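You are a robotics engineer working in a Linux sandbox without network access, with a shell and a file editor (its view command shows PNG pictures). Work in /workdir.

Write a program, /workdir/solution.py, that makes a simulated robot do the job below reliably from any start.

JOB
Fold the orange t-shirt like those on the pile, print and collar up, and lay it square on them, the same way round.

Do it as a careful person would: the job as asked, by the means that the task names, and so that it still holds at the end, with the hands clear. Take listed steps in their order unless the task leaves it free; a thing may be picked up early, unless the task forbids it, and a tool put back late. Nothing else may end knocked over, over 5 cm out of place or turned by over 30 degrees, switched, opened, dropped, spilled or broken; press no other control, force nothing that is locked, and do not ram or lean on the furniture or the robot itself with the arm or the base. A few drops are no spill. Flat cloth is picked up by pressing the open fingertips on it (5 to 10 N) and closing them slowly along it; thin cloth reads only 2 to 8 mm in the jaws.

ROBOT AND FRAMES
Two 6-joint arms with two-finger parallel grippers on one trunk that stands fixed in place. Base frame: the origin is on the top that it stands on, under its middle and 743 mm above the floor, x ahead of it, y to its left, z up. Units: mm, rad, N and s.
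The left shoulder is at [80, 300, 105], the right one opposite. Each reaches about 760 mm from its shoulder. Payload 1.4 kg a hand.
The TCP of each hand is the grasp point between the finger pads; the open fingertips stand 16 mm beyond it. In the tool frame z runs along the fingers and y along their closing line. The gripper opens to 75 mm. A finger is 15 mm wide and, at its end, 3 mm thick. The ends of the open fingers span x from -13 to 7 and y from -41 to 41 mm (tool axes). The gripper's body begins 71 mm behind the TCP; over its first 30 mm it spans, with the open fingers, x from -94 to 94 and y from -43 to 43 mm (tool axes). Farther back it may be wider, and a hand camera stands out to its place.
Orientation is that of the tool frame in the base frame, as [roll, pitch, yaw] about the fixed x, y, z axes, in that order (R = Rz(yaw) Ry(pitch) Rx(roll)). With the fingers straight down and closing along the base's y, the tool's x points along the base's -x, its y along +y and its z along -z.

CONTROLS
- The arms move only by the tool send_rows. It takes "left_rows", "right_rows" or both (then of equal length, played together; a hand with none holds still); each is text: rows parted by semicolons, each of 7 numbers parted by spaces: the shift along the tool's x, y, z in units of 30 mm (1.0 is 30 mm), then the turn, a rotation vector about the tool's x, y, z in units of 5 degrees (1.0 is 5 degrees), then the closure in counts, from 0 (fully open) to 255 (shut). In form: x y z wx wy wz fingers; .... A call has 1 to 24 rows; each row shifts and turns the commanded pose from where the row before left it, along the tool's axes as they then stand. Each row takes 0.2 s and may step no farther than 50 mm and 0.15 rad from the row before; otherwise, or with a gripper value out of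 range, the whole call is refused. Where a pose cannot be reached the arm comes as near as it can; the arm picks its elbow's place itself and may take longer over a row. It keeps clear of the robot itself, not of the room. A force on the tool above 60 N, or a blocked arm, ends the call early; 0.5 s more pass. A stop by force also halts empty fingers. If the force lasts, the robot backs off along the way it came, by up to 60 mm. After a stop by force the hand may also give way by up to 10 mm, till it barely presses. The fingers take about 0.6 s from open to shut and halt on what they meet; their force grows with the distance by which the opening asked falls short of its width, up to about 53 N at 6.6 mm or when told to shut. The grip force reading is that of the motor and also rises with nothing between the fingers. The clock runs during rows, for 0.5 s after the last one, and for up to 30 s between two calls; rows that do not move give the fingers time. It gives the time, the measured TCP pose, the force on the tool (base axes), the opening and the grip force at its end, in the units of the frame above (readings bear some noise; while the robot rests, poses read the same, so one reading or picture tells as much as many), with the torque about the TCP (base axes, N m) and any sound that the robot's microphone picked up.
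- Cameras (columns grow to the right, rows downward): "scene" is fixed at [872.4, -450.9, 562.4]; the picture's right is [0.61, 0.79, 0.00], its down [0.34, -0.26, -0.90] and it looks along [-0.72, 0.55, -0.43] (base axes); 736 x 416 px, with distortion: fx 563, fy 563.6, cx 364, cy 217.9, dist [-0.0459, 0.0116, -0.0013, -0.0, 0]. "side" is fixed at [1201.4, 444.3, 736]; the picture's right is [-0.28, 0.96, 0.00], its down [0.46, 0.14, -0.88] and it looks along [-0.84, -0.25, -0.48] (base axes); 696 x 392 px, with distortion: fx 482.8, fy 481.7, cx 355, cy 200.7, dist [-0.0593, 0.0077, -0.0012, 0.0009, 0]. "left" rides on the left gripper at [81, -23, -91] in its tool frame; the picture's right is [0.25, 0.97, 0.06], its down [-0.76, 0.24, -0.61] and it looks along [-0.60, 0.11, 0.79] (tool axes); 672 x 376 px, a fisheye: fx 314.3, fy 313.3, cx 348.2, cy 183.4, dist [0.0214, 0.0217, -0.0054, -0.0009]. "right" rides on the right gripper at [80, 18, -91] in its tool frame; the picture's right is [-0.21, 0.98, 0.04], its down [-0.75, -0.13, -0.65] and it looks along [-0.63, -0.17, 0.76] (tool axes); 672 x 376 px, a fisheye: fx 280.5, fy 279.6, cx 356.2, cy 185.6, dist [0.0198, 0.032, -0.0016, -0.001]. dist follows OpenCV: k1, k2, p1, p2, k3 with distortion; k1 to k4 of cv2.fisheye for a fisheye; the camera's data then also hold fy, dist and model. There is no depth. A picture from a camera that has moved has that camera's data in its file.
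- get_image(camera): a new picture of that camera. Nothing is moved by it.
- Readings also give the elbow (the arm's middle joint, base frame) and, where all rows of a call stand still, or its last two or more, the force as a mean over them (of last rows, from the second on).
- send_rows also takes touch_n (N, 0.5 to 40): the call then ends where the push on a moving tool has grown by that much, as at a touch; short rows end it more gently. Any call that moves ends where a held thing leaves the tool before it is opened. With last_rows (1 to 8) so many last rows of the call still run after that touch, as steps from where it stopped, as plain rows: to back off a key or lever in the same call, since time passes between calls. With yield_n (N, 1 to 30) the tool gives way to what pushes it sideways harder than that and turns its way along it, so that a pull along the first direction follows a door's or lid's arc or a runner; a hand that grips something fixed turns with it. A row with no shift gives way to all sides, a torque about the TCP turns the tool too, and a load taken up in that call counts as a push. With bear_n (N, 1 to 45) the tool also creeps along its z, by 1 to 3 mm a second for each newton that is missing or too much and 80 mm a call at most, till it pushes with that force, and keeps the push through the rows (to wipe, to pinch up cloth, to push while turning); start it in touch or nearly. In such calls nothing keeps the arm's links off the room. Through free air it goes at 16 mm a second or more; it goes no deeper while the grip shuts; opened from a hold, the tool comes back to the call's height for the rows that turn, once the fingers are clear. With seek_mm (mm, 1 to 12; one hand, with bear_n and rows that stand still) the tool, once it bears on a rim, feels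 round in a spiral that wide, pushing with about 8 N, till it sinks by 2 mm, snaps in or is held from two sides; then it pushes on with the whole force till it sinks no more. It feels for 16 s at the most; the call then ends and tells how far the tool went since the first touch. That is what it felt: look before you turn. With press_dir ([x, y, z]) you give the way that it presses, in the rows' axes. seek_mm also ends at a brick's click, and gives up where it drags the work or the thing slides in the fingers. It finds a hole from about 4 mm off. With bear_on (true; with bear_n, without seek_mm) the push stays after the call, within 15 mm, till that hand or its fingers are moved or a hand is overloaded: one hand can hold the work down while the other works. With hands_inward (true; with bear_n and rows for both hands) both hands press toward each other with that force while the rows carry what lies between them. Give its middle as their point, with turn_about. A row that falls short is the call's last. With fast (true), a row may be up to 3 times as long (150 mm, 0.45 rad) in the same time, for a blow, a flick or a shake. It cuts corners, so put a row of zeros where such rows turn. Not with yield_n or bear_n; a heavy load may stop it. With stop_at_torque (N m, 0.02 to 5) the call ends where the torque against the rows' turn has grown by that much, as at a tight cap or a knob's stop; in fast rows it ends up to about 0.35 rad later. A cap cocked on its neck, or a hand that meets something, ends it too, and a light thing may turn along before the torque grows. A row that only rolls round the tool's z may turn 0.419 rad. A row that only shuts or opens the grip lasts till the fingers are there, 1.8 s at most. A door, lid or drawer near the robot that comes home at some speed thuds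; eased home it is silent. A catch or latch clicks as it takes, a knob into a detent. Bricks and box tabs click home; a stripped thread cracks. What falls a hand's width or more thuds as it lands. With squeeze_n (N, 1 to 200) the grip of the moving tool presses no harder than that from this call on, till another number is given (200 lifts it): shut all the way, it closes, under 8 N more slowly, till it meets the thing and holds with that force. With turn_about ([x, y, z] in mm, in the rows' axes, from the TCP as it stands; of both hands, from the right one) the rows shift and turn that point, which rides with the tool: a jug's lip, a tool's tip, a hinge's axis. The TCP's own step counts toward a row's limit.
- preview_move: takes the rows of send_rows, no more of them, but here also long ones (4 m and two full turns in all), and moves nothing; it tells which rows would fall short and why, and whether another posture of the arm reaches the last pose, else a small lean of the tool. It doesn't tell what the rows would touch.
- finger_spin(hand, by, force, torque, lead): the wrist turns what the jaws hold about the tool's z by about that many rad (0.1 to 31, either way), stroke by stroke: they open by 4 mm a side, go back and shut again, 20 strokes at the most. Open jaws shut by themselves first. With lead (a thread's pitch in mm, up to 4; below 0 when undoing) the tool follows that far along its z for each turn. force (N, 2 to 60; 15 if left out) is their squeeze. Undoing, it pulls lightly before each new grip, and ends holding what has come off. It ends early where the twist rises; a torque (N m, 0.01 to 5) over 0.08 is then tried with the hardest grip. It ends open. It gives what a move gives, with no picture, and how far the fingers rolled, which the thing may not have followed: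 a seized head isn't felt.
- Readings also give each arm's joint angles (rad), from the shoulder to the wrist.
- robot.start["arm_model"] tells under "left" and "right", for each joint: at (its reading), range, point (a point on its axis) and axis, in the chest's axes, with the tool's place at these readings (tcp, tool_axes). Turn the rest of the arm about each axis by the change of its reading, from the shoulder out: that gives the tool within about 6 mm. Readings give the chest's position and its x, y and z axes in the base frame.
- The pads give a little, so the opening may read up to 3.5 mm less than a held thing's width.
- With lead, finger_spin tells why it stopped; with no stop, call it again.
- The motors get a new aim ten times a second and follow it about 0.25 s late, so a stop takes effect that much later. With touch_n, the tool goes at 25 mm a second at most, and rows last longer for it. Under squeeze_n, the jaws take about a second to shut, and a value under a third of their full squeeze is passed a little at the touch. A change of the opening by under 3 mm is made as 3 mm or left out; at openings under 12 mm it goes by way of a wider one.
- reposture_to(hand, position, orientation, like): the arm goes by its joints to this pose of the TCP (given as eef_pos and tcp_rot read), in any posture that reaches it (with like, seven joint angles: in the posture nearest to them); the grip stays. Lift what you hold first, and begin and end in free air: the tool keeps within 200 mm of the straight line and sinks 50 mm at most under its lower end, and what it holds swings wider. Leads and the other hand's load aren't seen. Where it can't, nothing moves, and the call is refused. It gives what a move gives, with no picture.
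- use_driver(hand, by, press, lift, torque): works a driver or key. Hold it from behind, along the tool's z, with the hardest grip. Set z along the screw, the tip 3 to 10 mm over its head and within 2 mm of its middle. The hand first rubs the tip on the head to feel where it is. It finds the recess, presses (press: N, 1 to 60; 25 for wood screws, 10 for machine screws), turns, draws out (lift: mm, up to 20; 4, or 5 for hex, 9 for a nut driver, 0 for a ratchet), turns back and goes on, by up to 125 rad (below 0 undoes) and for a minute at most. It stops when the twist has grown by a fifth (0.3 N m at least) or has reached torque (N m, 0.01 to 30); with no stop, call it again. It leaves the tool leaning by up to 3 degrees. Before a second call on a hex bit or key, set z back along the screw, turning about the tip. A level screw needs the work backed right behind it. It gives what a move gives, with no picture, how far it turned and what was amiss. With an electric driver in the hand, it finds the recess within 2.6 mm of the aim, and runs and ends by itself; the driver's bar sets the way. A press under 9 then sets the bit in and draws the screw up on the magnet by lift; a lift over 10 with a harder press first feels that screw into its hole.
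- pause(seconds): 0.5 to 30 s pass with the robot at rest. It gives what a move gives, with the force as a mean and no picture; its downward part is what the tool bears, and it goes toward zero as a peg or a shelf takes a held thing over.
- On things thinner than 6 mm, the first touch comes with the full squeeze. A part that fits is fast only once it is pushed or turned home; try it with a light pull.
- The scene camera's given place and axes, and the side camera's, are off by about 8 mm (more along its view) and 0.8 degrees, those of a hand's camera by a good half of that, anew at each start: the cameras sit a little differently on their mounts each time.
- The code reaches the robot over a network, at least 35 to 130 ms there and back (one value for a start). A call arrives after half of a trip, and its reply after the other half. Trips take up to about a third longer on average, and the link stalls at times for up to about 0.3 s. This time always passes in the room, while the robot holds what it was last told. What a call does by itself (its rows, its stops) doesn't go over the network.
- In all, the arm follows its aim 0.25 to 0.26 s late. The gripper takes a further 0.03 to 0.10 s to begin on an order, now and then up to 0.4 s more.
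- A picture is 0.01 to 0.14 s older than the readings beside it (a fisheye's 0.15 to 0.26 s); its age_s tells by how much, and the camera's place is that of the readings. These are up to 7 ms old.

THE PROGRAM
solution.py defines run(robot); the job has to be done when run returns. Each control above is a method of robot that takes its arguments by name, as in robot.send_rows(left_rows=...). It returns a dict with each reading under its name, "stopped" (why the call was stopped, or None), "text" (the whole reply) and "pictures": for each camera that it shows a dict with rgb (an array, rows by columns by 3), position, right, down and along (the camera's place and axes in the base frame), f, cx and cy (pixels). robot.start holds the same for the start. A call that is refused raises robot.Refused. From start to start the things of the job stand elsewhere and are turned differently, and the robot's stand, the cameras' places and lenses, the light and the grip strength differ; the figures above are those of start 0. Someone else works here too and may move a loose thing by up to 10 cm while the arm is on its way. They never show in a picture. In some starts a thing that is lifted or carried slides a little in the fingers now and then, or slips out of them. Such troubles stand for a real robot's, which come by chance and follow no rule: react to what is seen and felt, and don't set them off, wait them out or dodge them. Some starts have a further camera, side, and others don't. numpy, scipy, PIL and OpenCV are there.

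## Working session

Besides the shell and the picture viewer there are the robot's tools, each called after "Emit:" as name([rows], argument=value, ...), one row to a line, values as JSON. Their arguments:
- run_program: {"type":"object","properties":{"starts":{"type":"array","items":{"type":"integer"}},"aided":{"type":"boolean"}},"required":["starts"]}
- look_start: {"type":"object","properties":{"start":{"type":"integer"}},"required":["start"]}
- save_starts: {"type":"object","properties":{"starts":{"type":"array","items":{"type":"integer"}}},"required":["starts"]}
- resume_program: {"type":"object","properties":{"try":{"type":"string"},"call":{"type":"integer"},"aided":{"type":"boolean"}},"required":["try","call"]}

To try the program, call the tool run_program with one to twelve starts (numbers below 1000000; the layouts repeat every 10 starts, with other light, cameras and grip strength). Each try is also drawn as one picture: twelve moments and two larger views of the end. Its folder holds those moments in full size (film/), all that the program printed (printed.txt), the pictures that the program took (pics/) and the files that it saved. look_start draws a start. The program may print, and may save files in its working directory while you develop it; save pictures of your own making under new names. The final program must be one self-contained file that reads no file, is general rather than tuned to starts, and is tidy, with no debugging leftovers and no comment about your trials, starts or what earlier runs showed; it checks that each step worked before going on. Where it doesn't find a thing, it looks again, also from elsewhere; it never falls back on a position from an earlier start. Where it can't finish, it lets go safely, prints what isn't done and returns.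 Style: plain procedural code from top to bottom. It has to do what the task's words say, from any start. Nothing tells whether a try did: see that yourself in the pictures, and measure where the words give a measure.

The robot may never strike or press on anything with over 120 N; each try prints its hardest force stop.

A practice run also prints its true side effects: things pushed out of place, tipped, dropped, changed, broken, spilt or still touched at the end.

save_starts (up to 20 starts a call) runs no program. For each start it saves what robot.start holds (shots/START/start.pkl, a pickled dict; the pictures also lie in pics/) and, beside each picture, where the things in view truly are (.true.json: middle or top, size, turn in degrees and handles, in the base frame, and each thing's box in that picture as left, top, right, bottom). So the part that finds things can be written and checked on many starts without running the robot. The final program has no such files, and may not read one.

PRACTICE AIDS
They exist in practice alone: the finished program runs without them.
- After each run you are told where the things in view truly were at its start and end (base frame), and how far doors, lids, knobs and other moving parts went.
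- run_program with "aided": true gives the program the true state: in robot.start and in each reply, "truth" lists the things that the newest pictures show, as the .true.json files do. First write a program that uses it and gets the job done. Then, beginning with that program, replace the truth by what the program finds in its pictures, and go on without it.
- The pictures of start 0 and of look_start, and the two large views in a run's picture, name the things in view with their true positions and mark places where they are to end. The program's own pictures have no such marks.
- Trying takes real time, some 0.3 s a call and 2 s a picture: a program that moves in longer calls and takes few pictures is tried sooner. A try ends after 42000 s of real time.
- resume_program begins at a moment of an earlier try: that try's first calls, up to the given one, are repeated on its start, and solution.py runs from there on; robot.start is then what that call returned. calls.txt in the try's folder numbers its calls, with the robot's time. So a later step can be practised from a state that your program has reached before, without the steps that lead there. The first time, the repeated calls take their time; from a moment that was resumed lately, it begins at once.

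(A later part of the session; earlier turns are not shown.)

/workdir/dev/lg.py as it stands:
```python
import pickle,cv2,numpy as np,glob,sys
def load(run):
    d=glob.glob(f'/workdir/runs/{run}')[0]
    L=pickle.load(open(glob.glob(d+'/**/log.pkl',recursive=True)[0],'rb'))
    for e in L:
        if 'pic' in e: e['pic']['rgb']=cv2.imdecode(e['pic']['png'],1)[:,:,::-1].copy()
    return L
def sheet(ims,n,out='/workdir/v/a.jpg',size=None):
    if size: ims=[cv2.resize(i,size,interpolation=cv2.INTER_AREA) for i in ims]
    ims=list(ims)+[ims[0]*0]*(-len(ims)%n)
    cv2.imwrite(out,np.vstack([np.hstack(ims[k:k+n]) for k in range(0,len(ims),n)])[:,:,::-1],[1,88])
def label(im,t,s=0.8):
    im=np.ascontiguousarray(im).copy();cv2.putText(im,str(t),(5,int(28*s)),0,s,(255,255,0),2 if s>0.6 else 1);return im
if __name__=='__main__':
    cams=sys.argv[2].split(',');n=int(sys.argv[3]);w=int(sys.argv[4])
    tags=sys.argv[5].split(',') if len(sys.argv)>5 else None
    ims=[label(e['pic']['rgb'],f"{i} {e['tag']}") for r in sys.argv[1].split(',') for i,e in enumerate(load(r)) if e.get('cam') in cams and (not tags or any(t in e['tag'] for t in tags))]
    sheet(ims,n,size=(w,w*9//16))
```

```bash
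cd /workdir; cat src/d_find.py
```

```text
# ---------------------------------------------------------------- finding the table, the shirt and the pile

PLAN = make_grid([350, 0], 900, 5.0)
OWN = make_grid([0, 0], 290, 2.0)
BOARD_RIM = 18.0
FOOT_PLATE = (42.0, 105.0)

# Half the outline of a shirt, from the hem to the neck: along its length and across it, from the middle of its body.
HALF_SHIRT = np.array([[-200, 151], [30, 152], [17, 187], [102, 240], [149, 160], [190, 62], [201, 51], [191, 28], [188, 1]], float)
SHIRT = np.r_[HALF_SHIRT, HALF_SHIRT[::-1] * [1, -1]]


def spot(thing, local):
    """Base-frame places of points given along and across a thing."""
    ahead = heading(thing["angle"])
    return thing["centre"] + thing["scale"] * np.asarray(local, float) @ [ahead, left_of(ahead)]


def local_of(thing, xy):
    ahead = heading(thing["angle"])
    return (np.asarray(xy) - thing["centre"]) @ np.column_stack([ahead, left_of(ahead)]) / thing["scale"]


def pose_of(thing):
    return np.r_[thing["centre"], thing["angle"]]


def moved(thing, pose):
    return {**thing, "centre": pose[:2], "angle": pose[2]}


def with_maps(thing, chart):
    """The thing with maps of its cloth and of its height in its own frame."""
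    cloth, height = (sample(chart["grid"], chart[name], spot(thing, OWN["xy"])) for name in ("cloth", "height"))
    return {**thing, "chart": chart, "cloth": cloth > 0.5, "height": height}


def edge_from(thing, local, toward):
    """Where the cloth ends, going from a point of the thing in a direction; all in the thing's own frame."""
    ray = np.asarray(local, float) + np.arange(0, 260.0)[:, None] * unit(toward)
    outside = sample(OWN, thing["cloth"], ray) < 0.5
    return ray[outside.argmax() if outside.any() else -1]


def along_outline(corners, step):
    return np.vstack([np.linspace(a, b, int(np.linalg.norm(b - a) / step) + 1, endpoint=False) for a, b in zip(corners, np.roll(corners, -1, 0))])


def filled(grid, corners):
    cells = ((corners - grid["corner"]) / grid["step"])[:, ::-1]
    return cv2.fillPoly(np.zeros(grid["xy"].shape[:2], np.uint8), [cells.round().astype(np.int32)], 1) > 0


def depth_in(mask, step):
    """How far each cell lies inside the mask; below zero outside it."""
    return step * np.where(mask, ndimage.distance_transform_edt(mask) - 0.5, 0.5 - ndimage.distance_transform_edt(~mask))


def joined_to(mask, seeds):
    labels = ndimage.label(mask)[0]
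    return mask & np.isin(labels, labels[seeds & mask])


def steep_part(rig, view):
    return np.linalg.norm(PLAN["xy"] - view["place"][:2], axis=2) < 2.4 * (view["place"][2] - rig["table"])


def table_seen(rig, view):
    """The cells of the plan in which the view shows bare table top. Its colour is taken from around the cloth."""
    steep = steep_part(rig, view)
    cloth = morph((from_above(view, "cloth", PLAN, rig["table"]) > 0.5) & steep, cv2.MORPH_OPEN, 9)
    bare = (from_above(view, "bare", PLAN, rig["table"]) > 0.99) & steep
    redness, yellowness, brightness = tones(from_above(view, "rgb", PLAN, rig["table"]))
    greenness = yellowness - redness
    ring = morph(cloth, cv2.MORPH_DILATE, 12) & bare & (greenness > 0.12)
    if ring.sum() < 200:
        return np.zeros_like(bare)
    red, yellow, bright, green = (np.median(layer[ring]) for layer in (redness, yellowness, brightness, greenness))
    table = bare & (redness < red + 0.1) & (yellowness > yellow - 0.2) & (greenness > 0.55 * green) & (np.abs(brightness - bright) < 0.5)
    return joined_to(morph(table, cv2.MORPH_OPEN, 1), ring)


def draw_plan(rig, views, known=False):
    """Notes where the views show table, cloth and other things, and from that the part of the room that has no walls.

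    known: the cells that were free table before.
    """
    table = np.any([table_seen(rig, view) for view in views], 0)
    cloth, bare = (sum(from_above(view, layer, PLAN, rig["table"]) * steep_part(rig, view) for view in views) for layer in ("cloth", "bare"))
    rig["top"] = (known | table) & ~morph((bare > 1.9) & (cloth < 0.1) & ~table, cv2.MORPH_OPEN, 3)
    rig["cloth"] = cloth > 0.5 + bare
    balls = np.vstack([arm_balls(hand, q) for hand, q in rig["first"].items()])
    rims = balls[:, None, :2] + (balls[:, None, 3:] + 25) * heading(np.arange(16) * np.pi / 8).T
    inner = morph(morph(rig["top"] | morph(rig["cloth"], cv2.MORPH_OPEN, 12), cv2.MORPH_CLOSE, 8), cv2.MORPH_ERODE, 6)
    cameras = [view["place"][:2] for view in views]
    rig["room"] = ConvexHull(np.vstack([*rims, PLAN["xy"][inner], cameras, *rig["fixed"].values()])).equations


def widest_patch(mask):
    """The middle of the widest patch in a mask of the plan, and half its width."""
    depth = depth_in(mask, PLAN["step"])
    deepest = joined_to(depth > depth.max() - 15, depth == depth.max())
    return PLAN["xy"][deepest].mean(0).astype(float), depth.max()


def nearer_hand(xy):
    return min(HANDS, key=lambda hand: np.linalg.norm(xy - BASE[hand]))


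def look_around(rig, hand, centre, stands, z=0.0):
    """Views of a place. A stand gives the aim's and the camera's offsets (outward, sideways), the camera's height and the roll."""
    sign = 1.0 if rig["joints"][hand][5] + 0.001 * BASE[hand][1] > 0 else -1.0
    out = unit(centre - BASE[hand])
    axes = np.array([out, sign * left_of(out)])
    return [look(rig, hand, [*(centre + np.array(aim) @ axes), z], [*(centre + np.array(eye) @ axes), height], sign * roll)
            for aim, eye, height, roll in stands]


WIDE_STANDS = [((0, 90), (0, 70), 450, 1.9), ((0, -90), (0, -90), 450, 1.9)]
VARIED_STANDS = [((40, 50), (60, 120), 260, 1.2), ((60, 0), (-40, 0), 240, 0.0), ((-60, 0), (-120, 0), 240, -0.3),
                 ((0, -50), (0, -120), 260, -1.2), ((0, -70), (0, -60), 420, -1.9), ((0, 90), (0, 80), 420, -1.9)]
NEAR_STANDS = [((0, 0), (-20, 110), 400, 1.9), ((0, 0), (-190, 0), 390, 1.9), ((0, 0), (-20, -110), 400, 1.9), ((0, 0), (40, 0), 350, 1.9)]


def survey(rig):
    """Finds the cloth, and calibrates both arms on its weave. Returns the views that were taken, and the cloth's middle."""
    start = rig["robot"].start
    views = [make_view({**rig, "reply": start}, camera, picture) for camera, picture in start["pictures"].items()]
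    draw_plan(rig, views)
    searches = [np.array(xy, float) for xy in ((330, 80), (330, -80), (380, 330), (380, -330))]
    for attempt in range(7):
        centre, radius = widest_patch(rig["cloth"])
        if radius < (110 if attempt else 50):
            centre = searches[attempt % len(searches)]
        views += look_around(rig, nearer_hand(centre), centre, WIDE_STANDS)
        draw_plan(rig, views)
        centre, radius = widest_patch(rig["cloth"])
        if radius < 110:
            continue
        near = nearer_hand(centre)
        views = look_around(rig, OTHER[near], centre, WIDE_STANDS + VARIED_STANDS)
        views += look_around(rig, near, centre, WIDE_STANDS + VARIED_STANDS)
        views += [take_view(rig, camera) for camera in rig["fixed"]]
        grid = make_grid(centre, 190, 1.4)
        marks = [weave_marks(rig, view, grid, CLOTH_TOP) for view in views]
        richest = np.argsort([-len(m["xy"]) for m in marks])[:2]
        pairs = {(min(i, j), max(i, j)) for i in range(len(views)) for j in (*richest, 0, 8, max(i - 1, 0)) if i != j}
        ties = [link for i, j in sorted(pairs) for link in tie(marks[i], marks[j], CLOTH_TOP, 1.5, 110)]
        if len(ties) >= 15:
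            calibrate(rig, ties)
            if np.percentile([link["miss"] for link in ties], 90) < 1.3 and max(np.abs(v["play"] / PLAY_SPREAD).max() for v in views) < 4:
                draw_plan(rig, views)
                return views, widest_patch(rig["cloth"])[0]
        for flaws in rig["flaws"].values():
            flaws[:] = 0
        views = views[-4:]
    raise Unfinished("no shirt was found lying open on the table")


def fresh_map(rig, views, centre, half, height):
    """A map of cloth that is about `height` high, with the views first brought into agreement on it."""
    grid = make_grid(centre, min(half, 200), 1.3)
    marks = [weave_marks(rig, view, grid, height) for view in views]
    ties = [link for a, b in itertools.combinations(marks, 2) for link in tie(a, b, height, min(2 * height - 8, 40), 30)]
    if ties:
        calibrate(rig, ties, play_only=True)
    return cloth_map(rig, views, centre, half, height)


def fit_outline(grid, depth, outline_of, x, extra=lambda x: []):
    """The values x, near the given ones, for which the points outline_of(x) lie best on the edge of a mask; and the misfit."""
    def misses(step):
        return np.r_[sample(grid, depth, outline_of(x + step - 100), -60), extra(x + step - 100)]

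    for softness in (25, 4):
        fit = least_squares(misses, np.full(len(x), 100.0), loss="cauchy", f_scale=softness, diff_step=0.005, max_nfev=30)
        x = x + fit.x - 100
    return x, fit.cost


def fit_shirt(chart, sides, near=None):
    """Lays the outline of a shirt, folded in to about `sides` (right, left), on the map. near: the shirt as it was last known."""
    grid = chart["grid"]
    rim = along_outline(SHIRT, 6)
    rim = rim[(rim[:, 1] > sides[0] + 15) & (rim[:, 1] < sides[1] - 15)]
    creases = np.array([[v, side] for side in sides if abs(side) < 150 for v in range(-180, 170, 20)]).reshape(-1, 2)
    depth = depth_in(chart["cloth"], grid["step"])
    middle = grid["xy"][joined_to(depth > 0.6 * depth.max(), depth == depth.max())].mean(0)

    def posed(x):
        return {"centre": x[:2], "angle": x[2] / 200, "scale": near["scale"] if near else np.clip(1 + x[3] / 200, 0.85, 1.2)}

    def points(x):
        wider = np.sign(creases[:, 1]) * (x[3] + x[4] * creases[:, 0] / 200)
        return spot(posed(x), np.r_[rim, creases + np.outer(wider, [0, 1])])

    angles = near["angle"] + np.array([-0.5, 0, 0.5]) if near else np.arange(12) * np.pi / 6
    fits = [fit_outline(grid, depth, points, np.r_[middle, 200 * a, 0, 0], lambda x: 0.2 * x[3:]) for a in angles]
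    shirt = posed(min(fits, key=lambda fit: fit[1])[0])
    outline = np.c_[SHIRT[:, 0], np.clip(SHIRT[:, 1], *sides)]
    inside = filled(grid, spot(shirt, outline))
    cloth = joined_to(ndimage.binary_fill_holes(morph(chart["cloth"], cv2.MORPH_OPEN, 2)), inside)
    return with_maps({**shirt, "sides": list(sides), "outline": outline, "covered": cloth[inside].mean()}, {**chart, "cloth": cloth})


def packet_outline(length, width):
    half = np.array([[-length / 2, width / 2], [length / 2 - 20, width / 2], [length / 2 - 6, 64], [length / 2, 50], [length / 2 - 7, 28], [length / 2 - 8, 1]])
    return np.r_[half, half[::-1] * [1, -1]]


def fit_packet(chart, lowest):
    """The folded shirt in the map that rises over `lowest`, or None. Its collar lies at the end that the print leaves free."""
    grid, red = chart["grid"], chart["rgb"][..., 0]
    cloth = ndimage.binary_fill_holes(morph(chart["cloth"], cv2.MORPH_CLOSE, 4))
    depth = depth_in(ndimage.binary_fill_holes(morph(cloth & (chart["height"] > lowest), cv2.MORPH_CLOSE, 12)), grid["step"])
    if depth.max() < 45:
        return None
    core = joined_to(depth > 30, depth == depth.max())
    body = cloth & (depth_in(core, grid["step"]) > -75) & ~morph(cloth & (chart["height"] < lowest), cv2.MORPH_OPEN, 6)
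    body = joined_to(morph(body, cv2.MORPH_OPEN, 3), core)
    depth = depth_in(body, grid["step"])
    ink = grid["xy"][(red < 0.76 * np.median(red[core])) & (depth > 15)]
    corners = len(packet_outline(1, 1))
    blend = np.array([np.eye(corners)[k] * t + np.eye(corners)[k - 1] * (1 - t) for k in range(corners)
                      for t in (np.linspace(0.15, 0.85, 16) if k in (0, 1, corners - 1) else [0.5])])

    def posed(x):
        size = np.clip(x[3:], 115, 280)
        return {"centre": x[:2], "angle": x[2] / 100, "scale": 1.0, "size": size, "outline": packet_outline(*size)}

    def print_area(x):
        along, across = local_of(posed(x), ink).T
        return np.where((along < posed(x)["size"][0] / 2 - 78) & (np.abs(across) < 62), 1, -2).sum() * grid["step"] ** 2

    fits = [fit_outline(grid, depth, lambda x: spot(posed(x), blend @ posed(x)["outline"]), np.r_[grid["xy"][core].mean(0), 100 * a, 195, 165])
            for a in np.arange(8) * np.pi / 4]
    x = min(fits, key=lambda fit: fit[1] - print_area(fit[0]))[0]
    beyond = (np.abs(local_of(posed(x), grid["xy"][body])) - posed(x)["size"] / 2).max()
    top, peak = np.percentile(chart["height"][core], [50, 95])
    return with_maps({**posed(x), "top": top, "peak": peak, "beyond": beyond, "print": print_area(x)}, {**chart, "cloth": body})


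def pile_part(rig, grid, margin):
    """The cells of a grid that the pile covers, with a margin."""
    return (np.abs(local_of(rig["pile"], grid["xy"])) < rig["pile"]["size"] / 2 + margin).all(2)


def note_free(rig, thing):
    """Notes how far each place lies inside the part of the table that holds nothing but this thing, and how far from robot and pile."""
    under = sample(OWN, thing["cloth"], local_of(thing, PLAN["xy"])) > 0.5
    rig["top"] = rig["top"] | morph(under, cv2.MORPH_ERODE, 4)
    standing = pile_part(rig, PLAN, BOARD_RIM) | (np.linalg.norm(PLAN["xy"], axis=2) < MAST_BALLS[0, 3])
    for base in BASE.values():
        standing |= (np.abs(PLAN["xy"] - base) < FOOT_PLATE).all(2)
    rig["free"] = depth_in(morph(rig["top"] | under, cv2.MORPH_CLOSE, 4) & ~standing, PLAN["step"])
    rig["clear"] = depth_in(~standing, PLAN["step"])


def watch(rig):
    """Keeps the fixed cameras' views of the table as it has just been mapped."""
    rig["watched"] = [take_view(rig, camera) for camera in rig["fixed"]]


def disturbed(rig, part, height):
    """Whether the fixed cameras show that cloth of about this height has been moved since, in a part of the plan."""
    changes = []
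    for before in rig["watched"]:
        views = before, take_view(rig, before["camera"])
        cloth, bare = ([from_above(view, layer, PLAN, rig["table"] + height) > 0.9 for view in views] for layer in ("cloth", "bare"))
        changes.append(morph((cloth[0] & bare[1] | bare[0] & cloth[1]) & part, cv2.MORPH_OPEN, 1).sum() * PLAN["step"] ** 2)
    if max(changes) > 500: print("changes", changes)
    return max(changes, default=0) > 3000


def see_folded(rig, centre, height, lowest):
    """The folded shirt that lies about there and about so high, or None. The camera follows it if it lies aside."""
    for _ in range(3):
        views = look_around(rig, nearer_hand(centre), centre, NEAR_STANDS, height)
        chart = fresh_map(rig, views, centre, 190, height)
        if lowest < 10:
            chart["cloth"] &= ~pile_part(rig, chart["grid"], 8)
            draw_plan(rig, views, rig["top"])
        packet = fit_packet(chart, lowest)
        if packet is None or np.linalg.norm(packet["centre"] - centre) < 45:
            break
        centre = packet["centre"]
    return packet


def find_pile(rig, views, shirt):
    """Notes the pile of folded shirts, which is looked for in these views first, and then all round the shirt."""
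    aside = np.abs(local_of(shirt, PLAN["xy"]) / (np.abs(shirt["outline"]).max(0) - [0, 60])).max(2) > 1
    aside &= ~morph(filled(PLAN, spot(shirt, shirt["outline"])), cv2.MORPH_DILATE, 4)
    for search in (None, (600, 300), (600, -300), (480, 560), (480, -560), (650, 0)):
        if search:
            views = look_around(rig, nearer_hand(search), np.array(search, float), WIDE_STANDS)
        cloth, bare = (sum(from_above(view, layer, PLAN, rig["table"] + 45) for view in views) for layer in ("cloth", "bare"))
        centre, radius = widest_patch(morph(cloth > 0.5 + bare, cv2.MORPH_CLOSE, 4) & aside & (np.linalg.norm(PLAN["xy"], axis=2) < 950))
        pile = see_folded(rig, centre, 48, 28) if radius > 35 else None
        if pile and pile["print"] > 1500 and 130 < pile["size"][1] < pile["size"][0] < 240:
            rig["pile"] = pile
            return
    raise Unfinished("the pile of folded shirts was not found")


def see_shirt(rig, shirt):
    """The shirt as it lies now, near where it was thought to be."""
    for _ in range(3):
        views = [view for hand in HANDS for view in look_around(rig, hand, shirt["centre"], WIDE_STANDS)]
        folds = sum(abs(side) < 150 for side in shirt["sides"])
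        chart = fresh_map(rig, views, shirt["centre"], 300, 8 + 5 * folds)
        chart["cloth"] &= ~pile_part(rig, chart["grid"], 8)
        before, shirt = shirt["centre"], fit_shirt(chart, shirt["sides"], shirt)
        if np.linalg.norm(shirt["centre"] - before) < 50:
            break
    if shirt["covered"] < 0.65:
        raise Unfinished("the shirt has lost its shape")
    draw_plan(rig, views, rig["top"])
    note_free(rig, shirt)
    watch(rig)
    return shirt


def see_packet(rig, packet):
    """The folded shirt as it lies on the table now, near where it was thought to be."""
    packet = see_folded(rig, packet["centre"], 30, 3) or see_folded(rig, packet["centre"] + [-40, 0], 30, 3)
    if packet is None:
        raise Unfinished("the folded shirt was lost from sight")
    note_free(rig, packet)
    watch(rig)
    return packet


def find_things(rig):
    """Finds the table, the pile and the shirt. Returns the shirt."""
    views, centre = survey(rig)
    high = [view for view in views if view["camera"] in HANDS and view["place"][2] > 350]
    shirt = fit_shirt(cloth_map(rig, high[:2] + high[-2:], centre, 300, CLOTH_TOP), (-300, 300))
    find_pile(rig, views, shirt)
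    return see_shirt(rig, shirt)
```

```bash
cd /workdir; cat src/c_move.py; cat dev/L.sh dev/e9.py dev/w.py; cat dev/mk.py
```

```text
# ---------------------------------------------------------------- moving the arms

PARKED = np.array([0.0, 0.0, 1.65, 1.35, 0.0, 0.0])
TRAVEL_HEIGHT = 115.0


def settle(rig, hand):
    """Makes the arm's command agree with where it stands, so that rows start from a known pose."""
    reply = rig["reply"]
    rig["joints"][hand] = read_joints(reply, hand)
    rig["unsettled"].discard(hand)
    try:
        rig["reply"] = rig["robot"].reposture_to(hand=hand, position=list(reply[hand + "_eef_pos"]), orientation=list(reply[hand + "_tcp_rot"]))
    except rig["robot"].Refused:
        print("The %s arm goes on from its readings." % hand)


def rows_text(hand, q, way):
    """Rows that lead the tool from the motor angles q through the (motor angles, opening) entries of a way."""
    p, R = forward(hand, q)
    rows = []
    for q, opening in way:
        p1, R1 = forward(hand, q)
        step = [*(R.T @ (p1 - p) / 30), *(np.degrees(turn_of(R.T @ R1)) / 5)]
        rows.append(" ".join("%.5f" % v for v in step) + " %d" % round(np.clip(255 * (1 - opening / 75), 0, 255)))
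        p, R = p1, R1
    return ";".join(rows)


def stride(hand, a, b):
    """The length of the move from the motor angles a to b, in full rows, by its quickest part."""
    poses = [forward(hand, a + t * (b - a)) for t in np.linspace(0, 1, 7)]
    return 6 * max(max(np.linalg.norm(p1 - p) / 50, np.linalg.norm(turn_of(R.T @ R1)) / 0.15) for (p, R), (p1, R1) in zip(poses, poses[1:]))


def follow(rig, ways, pace=0.9):
    """Plays ways of equal length on one or both hands. Tells whether they ran to their end."""
    for hand in [hand for hand in ways if hand in rig["unsettled"] and rig["reply"][hand + "_eef_pos"][2] > 70]:
        settle(rig, hand)
    fine = {hand: [(rig["joints"][hand], rig["opening"][hand])] for hand in ways}
    for entries in zip(*ways.values()):
        count = int(max(stride(hand, fine[hand][-1][0], q) for hand, (q, _) in zip(ways, entries)) / pace) + 1
        for hand, (q, opening) in zip(ways, entries):
            last = fine[hand][-1][0]
            fine[hand] += [(last + (q - last) * (k + 1) / count, opening) for k in range(count)]
    for first in range(1, len(next(iter(fine.values()))), 24):
        parts = {hand: way[first:first + 24] for hand, way in fine.items()}
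        rows = {hand + "_rows": rows_text(hand, rig["joints"][hand], part) for hand, part in parts.items()}
        rig["reply"] = reply = rig["robot"].send_rows(**rows, **({"fast": True} if pace > 1 else {}))
        short = dict(re.findall(r"(left|right) hand out of reach[^:]*: row (\d+)", reply["text"]))
        for hand, part in parts.items():
            rig["joints"][hand], rig["opening"][hand] = part[min([len(part), *map(int, short.values())]) - 1]
            if reply["stopped"] or hand in short:
                rig["joints"][hand] = read_joints(reply, hand)
        if reply["stopped"] or short:
            rig["unsettled"].update(ways)
            return False
    return True


def within_reach(rig, ways):
    """Whether the robot would let the arms take these motor angles, one after the other."""
    rows = {}
    for hand, way in ways.items():
        q = rig["joints"][hand]
        rows[hand + "_rows"] = rows_text(hand, q, [(q, 40.0) for q in [*np.linspace(q, way[0], 9)[1:-1], *way]])
    try:
        text = rig["robot"].preview_move(**rows)["text"]
    except rig["robot"].Refused:
        return True
    return all(int(row) < 8 for listed in re.findall(r"fall short: row ([\d, ]+)", text) for row in listed.split(","))


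def narrowness(joints, ways):
    """A cost for ways that lead from these motor angles close by other parts of the robot."""
    passed = dict(joints)
    for hand, way in ways.items():
        stops = [joints[hand]] + [q for q, _ in way]
        passed[hand] = np.vstack([np.linspace(a, b, 8)[1:] for a, b in zip(stops, stops[1:])])
    return ((np.minimum(clearance(passed) - 35, 0) / 15) ** 4).sum()


def lifted_way(rig, hand, start, goal, opening):
    """A way between motor angles on which the fingertips stay over what stands on the table."""
    ends = [tip_pose(rig, hand, q)[0] for q in (start, goal)]
    way = []
    for t in (0.12, 0.35, 0.65, 0.9):
        q = start + t * (goal - start)
        tip, R = tip_pose(rig, hand, q)
        floor = min([rig["table"] + TRAVEL_HEIGHT] + [end[2] + np.linalg.norm((tip - end)[:2]) for end in ends])
        way.append((q if tip[2] >= floor else joints_for(rig, hand, np.r_[tip[:2], floor], R, q), opening))
    return way + [(goal, opening)]


def routes(rig, goals, openings):
    """Ways to the goals for both hands together, in turn, or by way of parking: their costs, and the ways of each stage."""
    singles = [{hand: q} for hand, q in goals.items()]
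    parking = [{hand: parked(rig, hand)} for hand in HANDS]
    rolling = [{hand: np.r_[parked(rig, hand)[:5], q[5]] for hand, q in goals.items()}]
    for before, after in itertools.product(([], parking + rolling, parking[::-1] + rolling), ([goals], singles, singles[::-1])):
        joints, cost, stages = dict(rig["joints"]), 0.0, []
        for stage in before + after:
            stages.append({hand: lifted_way(rig, hand, joints[hand], q, openings.get(hand, 0.0)) for hand, q in stage.items()})
            cost += 2 + narrowness(joints, stages[-1])
            joints.update(stage)
        yield cost, stages
        if cost < 2 * len(stages) + 2:
            return


def travel(rig, goals, openings=None):
    """Moves empty hands through free air. Where the robot stops them, they draw back and try another way. Tells whether they arrive."""
    for attempt in range(3):
        choices = sorted(routes(rig, goals, openings or {}), key=lambda route: route[0] - 3 * attempt * len(route[1]))
        if all(follow(rig, ways, pace=2.0) for ways in choices[0][1]):
            return True
        step_apart(rig)
    return False


def apart(joints):
    """Motor angles near the given ones, with the hands no lower, at which the arms stand clearer of each other and of the mast."""
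    nudges = np.array([[bearing, *lift, 0, 0, 0] for bearing in (0, -0.18, 0.18) for lift in ((0, 0), (-0.12, -0.03), (0, -0.2))])
    steps = dict(zip(HANDS, np.broadcast_arrays(nudges[:, None], nudges[None])))
    half, whole = ({hand: np.clip(q + share * steps[hand].reshape(-1, 6), Q_LOW, Q_HIGH) for hand, q in joints.items()} for share in (0.4, 1))
    effort = sum(np.abs(step).sum(-1).ravel() for step in steps.values())
    best = (np.minimum(clearance(half), 45) + np.minimum(clearance(whole), 55) - 15 * effort).argmax()
    return {hand: q[best] for hand, q in whole.items()}


def step_apart(rig):
    return follow(rig, {hand: [(q, rig["opening"][hand])] for hand, q in apart(rig["joints"]).items()})


def room_gap(rig, balls):
    """How far the balls stay inside the part of the room that is known to be free of walls."""
    return -(balls[..., :2] @ rig["room"][:, :2].T + rig["room"][:, 2] + balls[..., 3:]).max((-1, -2))


def rolling_gap(rig, hand, q):
    """The same for the arm and all that its camera sweeps when the hand rolls."""
    balls = arm_balls(hand, q)
    return room_gap(rig, np.r_[balls, [[*balls[HAND.start, :3], 140]]])


def parked(rig, hand):
    """The arm drawn in, and turned away from a wall if there may be one."""
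    for bearing in np.linspace(0, -0.5 * np.sign(BASE[hand][1]), 11):
        q = np.r_[bearing, PARKED[1:5], rig["joints"][hand][5]]
        if rolling_gap(rig, hand, q) > 0:
            break
    return q


def view_joints(rig, hand, target, eye, roll):
    """Motor angles that bring the hand's camera near the place `eye`, with the target in the part that the fingers leave free."""
    others = np.r_[MAST_BALLS, arm_balls(OTHER[hand], parked(rig, OTHER[hand]))]

    def misses(q):
        place, axes = camera_pose(rig, hand, q)
        ray = unit(axes.T @ (target - place))
        balls = arm_balls(hand, q)
        room = min(gap(balls, others) - 40, gap(balls[HAND], balls[UPPER_ARM]) - 30, rolling_gap(rig, hand, q),
                   (balls[HAND, 2] - balls[HAND, 3]).min() - TRAVEL_HEIGHT)
        return np.r_[(place - eye) / [200, 200, 70], 2 * ray[0], 4 * (ray[1] + 0.28), 2 * (q[5] - roll), min(room, 0) / 5]

    low = np.maximum(Q_LOW + 0.05, [-9, 0, 0.6, -9, -9, -9])
    guess = np.clip([angle_of(eye[:2] - BASE[hand]) / 2, 0.3, 1.2, 1.3, 0, roll], low + 0.01, Q_HIGH - 0.06)
    return least_squares(misses, guess, bounds=(low, Q_HIGH - 0.03), max_nfev=25, ftol=1e-3).x


def look(rig, hand, target, eye, roll):
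    """A view of the target by this hand's camera, with the other arm parked."""
    goals = {hand: view_joints(rig, hand, np.asarray(target, float), np.asarray(eye, float), roll), OTHER[hand]: parked(rig, OTHER[hand])}
    if not travel(rig, goals):
        raise Unfinished("the %s arm is blocked" % hand)
    rig["reply"] = rig["robot"].pause(seconds=0.5)
    return take_view(rig, hand)


def make_rig(robot):
    reply = robot.start
    fixed = {camera: np.array(picture["position"][:2]) for camera, picture in reply.get("pictures", {}).items() if camera not in HANDS}
    joints = {hand: read_joints(reply, hand) for hand in HANDS}
    return {"robot": robot, "reply": reply, "first": dict(joints), "joints": joints, "unsettled": set(HANDS), "fixed": fixed,
            "opening": {hand: reply[hand + "_gripper_width"] for hand in HANDS}, "mount": {}, "orange": {}, "table": -5.0, "failed": [], "slack": 22.0,
            "flaws": {**{hand: np.zeros(45) for hand in HANDS}, **{camera: np.zeros(6) for camera in fixed}}}
# L.sh RUN START [from-pattern] [lines]
sed -n "/${3:-variant}/,\$p" /workdir/runs/$1_start$2/dbg.txt | grep -v "None \['stops so far" | sed 's/array//g;s/np.float64//g;s/out of reach, approached as far as the arm can//g;s/  */ /g;s/\. / /g;s/(\[/[/g;s/\])/]/g' | cut -c1-${W:-220} | head -${4:-40}

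def main(rig):
    pop_variant(); K.update(P)
    job(rig['robot'])

def bare(t): return {k: v for k, v in t.items() if k != 'chart'}
def brief(t): return t and '(%d,%d) %d' % (*t['centre'], np.degrees(wrap(t['angle']))) + ''.join(' %s %s' % (k, np.round(t[k], 2)) for k in ('scale', 'covered', 'size', 'top', 'peak', 'beyond', 'print') if k in t)
def mark(rig, tag, **more):
    rig['reply'] = rig['robot'].pause(seconds=0.5)
    if 'pile' in rig: rig['pile'] = bare(rig['pile'])
    checkpoint(rig, tag, **{k: bare(v) for k, v in more.items()}); LOG[-1]['clock'] = rig['reply']['clock']
def hook(name, before=None, after=None):
    f = globals()[name]
    def g(*a, **k):
        if before: before(*a, **k)
        r = f(*a, **k)
        if after: after(r, *a, **k)
        return r
    globals()[name] = g
STAGE = ['flat']
def facts(tag):
    print('   ', tag, [(t['centre'], t.get('top_z')) for t in (LOG[-1].get('truth') or []) if 't-shirt' in t['name']])
def stage(n): STAGE[0] = TAG[0] = n
def saw(s, rig, *a):
    if not s: return print('saw nothing')
    keep_map(s['chart'], STAGE[0], [spot(s, s['outline'])] + ([spot(rig['pile'], rig['pile']['outline'])[[0, 1, -2, -1]]] if STAGE[0] == 'laid' else [])); say(rig, STAGE[0] + ' seen', []); print('   ', brief(s))
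    if 'sides' in s: print('    edges', [[int(edge_from(s, (v, 0), (0, d))[1]) for v in (-180, -100, 0, 80, 150)] for d in (-1, 1)])
def chosen(p, rig, plans, limit):
    print('choose %.1f limit %.1f' % (plans[0][0], limit), p and ([round(c, 1) for c, x in plans if x is p], {h: (g['tips'][0][:2].round(), g['R'][:, 1], g['R'][:, 2]) for h, g in p.items()}))
hook('see_shirt', after=saw); hook('see_folded', after=saw); hook('choose', after=chosen)
hook('find_pile', lambda *a: stage('pile'), lambda *a: stage('flat'))
hook('check_pile', lambda *a: stage('laid'))
hook('best_place', after=lambda r, *a: print('best place %.1f' % r[0], brief(r[1])[:16]))
hook('slide', lambda *a: stage('slid'), lambda r, rig, *a: print('slide', r))
hook('pinch', after=lambda r, rig, plan: say(rig, 'pinch %s' % r, plan))
hook('lead', after=lambda r, rig, plan, *a: (say(rig, 'lead %s' % r, plan), snap(rig, 'lead', ['scene', 'side']) if P.get('pics') else 0))
hook('fold', lambda *a: stage('fold'))
hook('choose_hold', after=lambda r, *a: print('hold', r))
hook('scoop', lambda rig, h, p, *a: mark(rig, 'scoop', packet=p), lambda r, rig, h, *a: (say(rig, 'scooped', [h['hand']]), snap(rig, 'scooped', ['scene', 'side', h['hand']]), facts('scooped')))
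hook('lay', lambda rig, h, *a: say(rig, 'above', [h['hand']]), after=lambda r, rig, h, *a: (say(rig, 'laid', [h['hand']]), stage('laid')))
hook('fold_sides', lambda rig, s: mark(rig, 'flat', shirt=s))
hook('fold_half', lambda rig, s: mark(rig, 'strip', shirt=s))
hook('stack', lambda rig, p: mark(rig, 'packet', packet=p))
hook('stretch_grips', after=lambda r, rig, s: print('short %.0f slack %.0f area %d' % (r[0], rig['slack'], s['cloth'].sum())))
def lay_watch(rig, hold, place, top):
    if not P.get('steps'): return
    stops = laying_stops(hold, top)
    snap(rig, 'above', [hold['hand'], 'scene', 'side'])
hook('lay', lay_watch)
import sys,glob,json,os,pickle,zlib,base64
keys={tuple(int(round(v)) for v in json.load(open(f))['position']):int(f.split('/')[3]) for f in glob.glob('/workdir/shots/*/pics/000_scene.json')}
text=''.join(open(f).read() for f in sorted(glob.glob('/workdir/src/*.py')))
names=[a for a in sys.argv[1:] if '=' not in a];o=dict(a.split('=',1) for a in sys.argv[1:] if '=' in a)
if names:
    text+=''.join(open(f'/workdir/dev/{n}.py').read() for n in ['spy']+names)+f'\nKEYS={keys}\n'
    cks=[]
    for c in filter(None,o.pop('ck','').split(',')):
        run,tag=c.split(':');L=pickle.load(open(f'/workdir/runs/{run}/log.pkl','rb'))
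        i=[k for k,e in enumerate(L) if 'state' in e and tag in (e['tag'],str(e['call']))][-1]
        th={t['name']:t for e in L[:i] for t in sorted(e.get('truth') or [],key=lambda t:t['centre'][2])}
        cks.append({'clock':[e['reply']['clock'] for e in L[:i] if 'reply' in e][-1],**L[i],'truth':th})
    text+='CKS=%r\nP=%r\n'%(base64.b85encode(zlib.compress(pickle.dumps(cks))),{k:eval(v) for k,v in o.items()})
open('/workdir/solution.py','w').write(text)
```

```bash
cd /workdir; W=200 sh dev/L.sh 048 26 "hold" 60; echo ------; W=200 sh dev/L.sh 048 36 "hold" 40
```

```text
hold {'hand': 'right', 'flip': 0, 'skew': (0.7000000000000001), 'steep': 0.3, 'flat': 0.3, 'hang': (125.17602255793096), 'at': [36.58, -9.66], 'ahead': (7.65)}
best place 6.1 (343,7) 168 scal
choose 1423.7 limit 6.4 None
choose 0.0 limit 4.0 [(0.0)], {'right': ([423., -72.], [-0.92, -0.38, 0 ], [ 0., 0., -1.])})
slide 12
== slid seen call 389 clock 563.6 real 3023
 (330,7) 171 scale 1.0 size [180.1 174.78] top 28.54 peak 39.97 beyond 3.34 print 2038.5
best place 4.5 (330,7) 171 scal
choose 4.5 limit 5.8 None
choose 0.0 limit 4.0 [(0.0)], {'left': ([331., 7.], [1., 0., 0.], [ 0., 0., -1.])})
slide 12
== slid seen call 412 clock 596.0 real 3295
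 (316,18) 170 scale 1.0 size [185.09 177.21] top 27.77 peak 40.62 beyond 3.14 print 2517.75
best place 5.4 (256,178) -129 s
choose 9.9 limit 9.7 None
choose 0.0 limit 4.0 [(0.0)], {'left': ([316., 19.], [1., 0., 0.], [ 0., 0., -1.])})
slide 12
== slid seen call 436 clock 630.8 real 3589
 (270,169) -41 scale 1.0 size [187.88 179.89] top 27.35 peak 40.09 beyond 5.62 print 1435.5
best place 6.1 (330,49) 178 sca
choose 889.6 limit 15.4 None
choose 0.0 limit 4.0 [(0.0)], {'left': ([271., 169.], [0., 1., 0.], [ 0., 0., -1.])})
slide 12
== slid seen call 460 clock 666.4 real 3871
 (340,65) 89 scale 1.0 size [185.19 176.87] top 29.61 peak 40.11 beyond 2.98 print 2556.0
best place 5.8 (340,65) 179 sca
choose 1034.2 limit 22.1 None
choose 0.0 limit 4.0 [(0.0)], {'left': ([340., 66.], [1., 0., 0.], [ 0., 0., -1.])})
slide 12
== slid seen call 484 clock 700.3 real 4049
 (338,66) 179 scale 1.0 size [185.9 179.55] top 29.94 peak 39.42 beyond 3.14 print 1509.75
best place 4.7 (338,66) 179 sca
choose 4.7 limit 30.0 None
choose 0.0 limit 4.0 [(0.0)], {'left': ([338., 66.], [1., 0., 0.], [ 0., 0., -1.])})
slide 12
== slid seen call 507 clock 731.8 real 4182
 (353,57) -177 scale 1.0 size [186.22 180.32] top 27.84 peak 37.84 beyond 3.79 print 1797.75
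best place 4.7 (353,57) -177 sc
choose 4.7 limit 41.0 None
choose 0.0 limit 4.0 [(0.0)], {'left': ([353., 58.], [1., 0., 0.], [ 0., 0., -1.])})
slide 12
== slid seen call 530 clock 762.3 real 4327
 (348,76) 179 scale 1.0 size [187.62 179.78] top 27.82 peak 39.33 beyond 3.18 print 1930.5
Not done: the shirt cannot be brought within reach.
------
hold {'hand': 'right', 'flip': 0, 'skew': (0.7000000000000001), 'steep': 0.3, 'flat': 0.3, 'hang': (135.17374939605165), 'at': [41.58, -9.66], 'ahead': (7.65)}
best place 5.9 (326,67) -174 sc
choose 1660.3 limit 6.2 None
choose 0.0 limit 4.0 [(0.0)], {'right': ([446., -53.], [-0.92, -0.38, 0 ], [ 0., 0., -1.])})
slide 12
== slid seen call 440 clock 632.5 real 3088
 (327,57) -161 scale 1.0 size [187.17 164.83] top 29.52 peak 42.34 beyond 4.16 print 2841.75
best place 3.9 (247,157) -121 s
choose 253.6 limit 5.2 None
choose 0.0 limit 4.0 [(0.0)], {'left': ([328., 58.], [1., 0., 0.], [ 0., 0., -1.])})
slide 12
== slid seen call 463 clock 664.7 real 3339
 (261,155) -118 scale 1.0 size [189.74 169.12] top 27.58 peak 36.78 beyond 4.14 print 3555.0
best place 3.3 (281,155) -128 s
choose 7.9 limit 7.6 None
choose 0.0 limit 4.0 [(0.0)], {'left': ([261., 155.], [1., 0., 0.], [ 0., 0., -1.])})
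slide 12
== slid seen call 486 clock 694.6 real 3543
 (272,160) -129 scale 1.0 size [190.67 170.53] top 27.15 peak 35.63 beyond 3.34 print 3541.5
best place 2.7 (272,160) -129 s
choose 2.7 limit 12.0 [(2.7)], {'right': ([240., 53.], [ 0.01, -0.32, -0.95], [-0.02, 0.95, -0.32]), 'left': ([313., 211.], [ 0.78, -0.63, 0 ], [-0.13, -0.15, -0.98])})
CHECKPOINT scoop 490
== scooped call 501 clock 722.4 real 3759
 right [237.4 55 104.1] off [-1.7 0.3 -2.1] q [ 0.92 -0.17 2.71 -0.56 -0.64 -1.8 ] F [0.0, 0.5, 0.3] w 74.9
 scooped [[276.0, 172.0, 7.0], 33.0)]
== pile seen call 522 clock 741.5 real 3782
 (568,-539) 57 scale 1.0 size [199.51 179.63] top 49.94 peak 54.75 beyond 4.67 print 2810.25
== flat seen call 534 clock 754.4 real 3797
 (271,168) -131 scale 1.0 size [192.13 167.54] top 28.22 peak 34.87 beyond 2.22 print 3559.5
best place 4.6 (331,48) 178 sca
hold {'hand': 'right', 'flip': 0, 'skew': (0.8000000000000002), 'steep': 0.8, 'flat': 0.3, 'hang': (144.7535281221571), 'at': [ 48.69, -10.76], 'ahead': (6.6)}
best place 4.6 (331,48) 178 sca
choose 8.8 limit 4.9 None
choose 0.0 limit 4.0 [(0.0)], {'left': ([271., 168.], [1., 0., 0.], [ 0., 0., -1.])})
slide 12
== slid seen call 557 clock 789.3 real 3971
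 (328,63) 176 scale 1.0 size [192.15 162.48] top 29.23 peak 35.23 beyond 2.64 print 3116.25
best place 2.8 (328,63) 176 sca
choose 2.8 limit 4.1 None
choose 0.0 limit 4.0 [(0.0)], {'left': ([328., 63.], [1., 0., 0.], [ 0., 0., -1.])})
```

```bash
cd /workdir; cat dev/t34.py; cat dev/off.py; cat dev/res.py; cat dev/maps.py; python dev/res.py 048: 4 400
```

```text
from off import *
for s in (0,6,3,5,9,2):
    L=load(f'047_start{s}')
    for e in L:
        if 'state' in e and e['tag'] in ('flat','strip'):
            rig=e['state'];sh=e['more']['shirt'];rig['crease']=80
            sho,g=stretch_grips(rig,sh);print(s,e['tag'],round(sho),[local_of(sh,x['tips'][[0,-1],:2]).round().ravel() for x in g],[[local_of(sh,x['tips'][[0,-1],:2]).round().ravel() for x in side_grips(rig,sh,sd)] for sd in (-1,1)], best_place(rig,sh,lambda p:half_grips(rig,p,36,2))[0].round(1) if e['tag']=='strip' else '')
import sys,time,glob
from lg import load,sheet,label
for f in sorted(glob.glob('/workdir/src/*.py')): exec(compile(open(f).read(),f,'exec'))
np.set_printoptions(precision=2,suppress=True,linewidth=200)
def blank():
    return dict(flaws={'left':np.zeros(45),'right':np.zeros(45),'scene':np.zeros(6),'side':np.zeros(6)},mount={},orange={},ties=[],table=-5.,fixed={},first={h:np.array([0,.45,1.33,1.38,0,0]) for h in HANDS},joints={h:PARKED.copy() for h in HANDS})
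def truths(L):
    return {t['name']:t for e in L for t in sorted(e.get('truth') or [],key=lambda t:t['centre'][2])}
def views_of(rig,L):
    V=[]
    for e in L:
        if 'pic' in e:
            rig['reply']=e['reply'];V.append(make_view(rig,e['cam'],e['pic']));V[-1]['tag']=e['tag'];V[-1]['truth']=truths([e])
    return V
def px(grid,p): return tuple(((np.array(p[:2])-grid['corner'])/grid['step']).round().astype(int)[::-1].tolist())
def up(im): return np.ascontiguousarray(im[::-1,::-1])
import pickle
def calibrated(s):
    L=load(f'007_start{s}');rig,plays=pickle.load(open(f'/tmp/cal{s}.pkl','rb'));rig.update({k:blank()[k] for k in ('fixed','first','joints')});V=views_of(rig,L)
    for v,p in zip(V,plays): v['play']=p;place_view(rig,v)
    return rig,V,truths(L)
import sys,re
from off import *
# res.py RUN:starts ncols width [rows: p=packet on table, l=laid, h=height] : in the pile's frame, collar up
run,starts=sys.argv[1].split(':');n=int(sys.argv[2]);w=int(sys.argv[3]);rows=sys.argv[4] if len(sys.argv)>4 else 'pl'
if not starts: starts=','.join(sorted([d.split('start')[1] for d in glob.glob(f'/workdir/runs/{run}_*')],key=lambda s:(int(s)%10,int(s))))
def draw(e,c,a,layer='rgb',lo=0):
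    m=e['map'];rgb=cv2.imdecode(m['rgb'],1);k=len(rgb)
    if layer=='h': rgb=(cv2.applyColorMap(np.clip((m['height']-float(lo))*255./50,0,255).astype('u1'),cv2.COLORMAP_TURBO)[:,:,::-1]*np.unpackbits(m['cloth'])[:k*k].reshape(k,k,1)).astype('u1')
    g=np.linspace(140,-140,w);xy=spot({'centre':c,'angle':a,'scale':1},np.stack(np.meshgrid(g,g,indexing='ij'),-1))
    p=((xy-m['corner'])/m['step']).astype('f4');im=cv2.remap(rgb,p[...,1],p[...,0],cv2.INTER_CUBIC)
    f=lambda u,v:(int((140-v)/280*w),int((140-u)/280*w));cv2.rectangle(im,f(97,83),f(-97,-83),(0,255,255),1);return im
ims=[]
for s in starts.split(','):
    L=load(f'{run}_start{s}');M=[e for e in L if 'map' in e];txt=open(f'/workdir/runs/{run}_start{s}/dbg.txt').read()
    laid=[e for e in M if e['tag']=='laid'];pk=[e for e in M if e['tag'] not in('laid','pile') and len(e['lines'][0])==12]
    col=[];z=np.zeros((w,w,3),'u1');info=''
    if 'p' in rows:
        if pk: l=pk[-1]['lines'][0];a=angle_of(l[1]-l[0]);col.append(draw(pk[-1],(l[0]+l[-1]+l[3]+l[-4])/4,a))
        else: col.append(z)
    if laid:
        T=laid[-1]['things'];l=laid[-1]['lines'][1];a0=angle_of(l[1]-l[0]);b=T['shirt board'];a=np.radians(b['yaw']+90);a+=np.pi*(abs(wrap(a-a0))>2);c=np.array(T['folded club t-shirt']['centre'][:2])
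        o=T['orange club t-shirt'];P={'centre':c,'angle':a,'scale':1};info='off %s top %d'%(local_of(P,o['centre'][:2]).round().astype(int),o['top_z']-T['folded club t-shirt']['top_z'])
    for r in rows.replace('p',''): col.append(draw(laid[-1],c,a,'rgb' if r=='l' else 'h',50) if laid else z)
    ims.append(label(np.vstack(col),s,.6))
    print(s,*re.findall(r'variant \{(.*)\}',txt),'skew',*['%.1f'%float(x) for x in re.findall(r"'skew': (?:np.float64\()?([-\d.e]*)",txt)],info,'w',*re.findall(r'== scooped.*\n.* w (.*)',txt),'fails',txt.count('pinch False'),txt.count('lead False'),'notes',txt.count('NOTE'),*re.findall(r'(?:Not done|Error): (.*)',txt))
sheet(ims,n)
import sys,cv2,numpy as np
from lg import load,sheet,label
def draw(e,name,w,top=60,half=None):
    m=e['map'];rgb=cv2.imdecode(m['rgb'],1);n=len(rgb);cloth=np.unpackbits(m['cloth'])[:n*n].reshape(n,n)
    for l in e['lines']:
        p=((l.reshape(-1,2)-m['corner'])/m['step'])[:,::-1].round().astype('i4')
        if len(p)==1: cv2.circle(rgb,tuple(p[0].tolist()),3,(0,255,255),-1)
        else: cv2.polylines(rgb,[p],True,(0,255,255),1)
    hm=(cv2.applyColorMap(np.clip(m['height']*255./top,0,255).astype('u1'),cv2.COLORMAP_TURBO)[:,:,::-1]*cloth[...,None]).astype('u1')
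    k=max(0,int(n/2-half/m['step'])) if half else 0
    f=lambda i:cv2.resize(np.ascontiguousarray(i[::-1,::-1][k:n-k,k:n-k]),(w,w),interpolation=cv2.INTER_AREA)
    return label(f(rgb),name+' '+e['tag'],.55),f(hm)
if __name__=='__main__':
    run,starts=sys.argv[1].split(':');n=int(sys.argv[2]);w=int(sys.argv[3]);tags=sys.argv[4].split(',') if len(sys.argv)>4 and sys.argv[4] else None
    o=dict(a.split('=') for a in sys.argv[5:]);ims=[]
    for s in starts.split(','):
        for e in load(f'{run}_start{s}'):
            if 'map' in e and (not tags or any(t in e['tag'] for t in tags)):
                a,b=draw(e,s,w,float(o.get('top',60)),float(o.get('half',0)));ims.append(np.vstack([a,b]) if o.get('h','1')=='1' else a)
    sheet(ims,n,o.get('out','/workdir/v/a.jpg'))
20 'steps': 1, 'depth': 68, 'ahead': 15 skew 0.7 0.6 off [-18  -7] top 52 w 74.9 5.1 fails 0 0 notes 0 the shirt does not lie on the pile with its print up.
31 'steps': 1, 'depth': 68, 'ahead': 15 skew 0.0 off [-5  1] top 33 w 7.8 fails 0 0 notes 0
22 'steps': 1 skew 0.1 off [-2  0] top 34 w 8.2 fails 1 0 notes 0
23 'steps': 1 skew 0.0 off [8 0] top 40 w 8.9 fails 1 0 notes 0
34 'steps': 1 skew  w fails 0 0 notes 0 the shirt cannot be brought within reach.
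25 'steps': 1 skew 0.1 off [-5  8] top 46 w 8.1 fails 1 0 notes 0
35 'steps': 1, 'depth': 68, 'ahead': 15 skew 0.1 off [-17  -8] top 38 w 6.4 fails 0 0 notes 0 the shirt does not lie square on the pile.
26 'steps': 1, 'depth': 68, 'ahead': 15 skew 0.7  w fails 1 0 notes 0 the shirt cannot be brought within reach.
36 'steps': 1, 'depth': 68, 'ahead': 15 skew 0.7 0.8  w 74.9 fails 1 0 notes 1 the shirt cannot be brought within reach.
37 'steps': 1 skew 0.7 off [-15  -9] top 47 w 7.0 fails 1 0 notes 0
38 'steps': 1, 'depth': 68, 'ahead': 15 skew  w fails 0 0 notes 0 the shirt cannot be brought within reach.
29 'steps': 1 skew  w fails 0 0 notes 0 the shirt cannot be brought within reach.
```

View /workdir/v/a.jpg

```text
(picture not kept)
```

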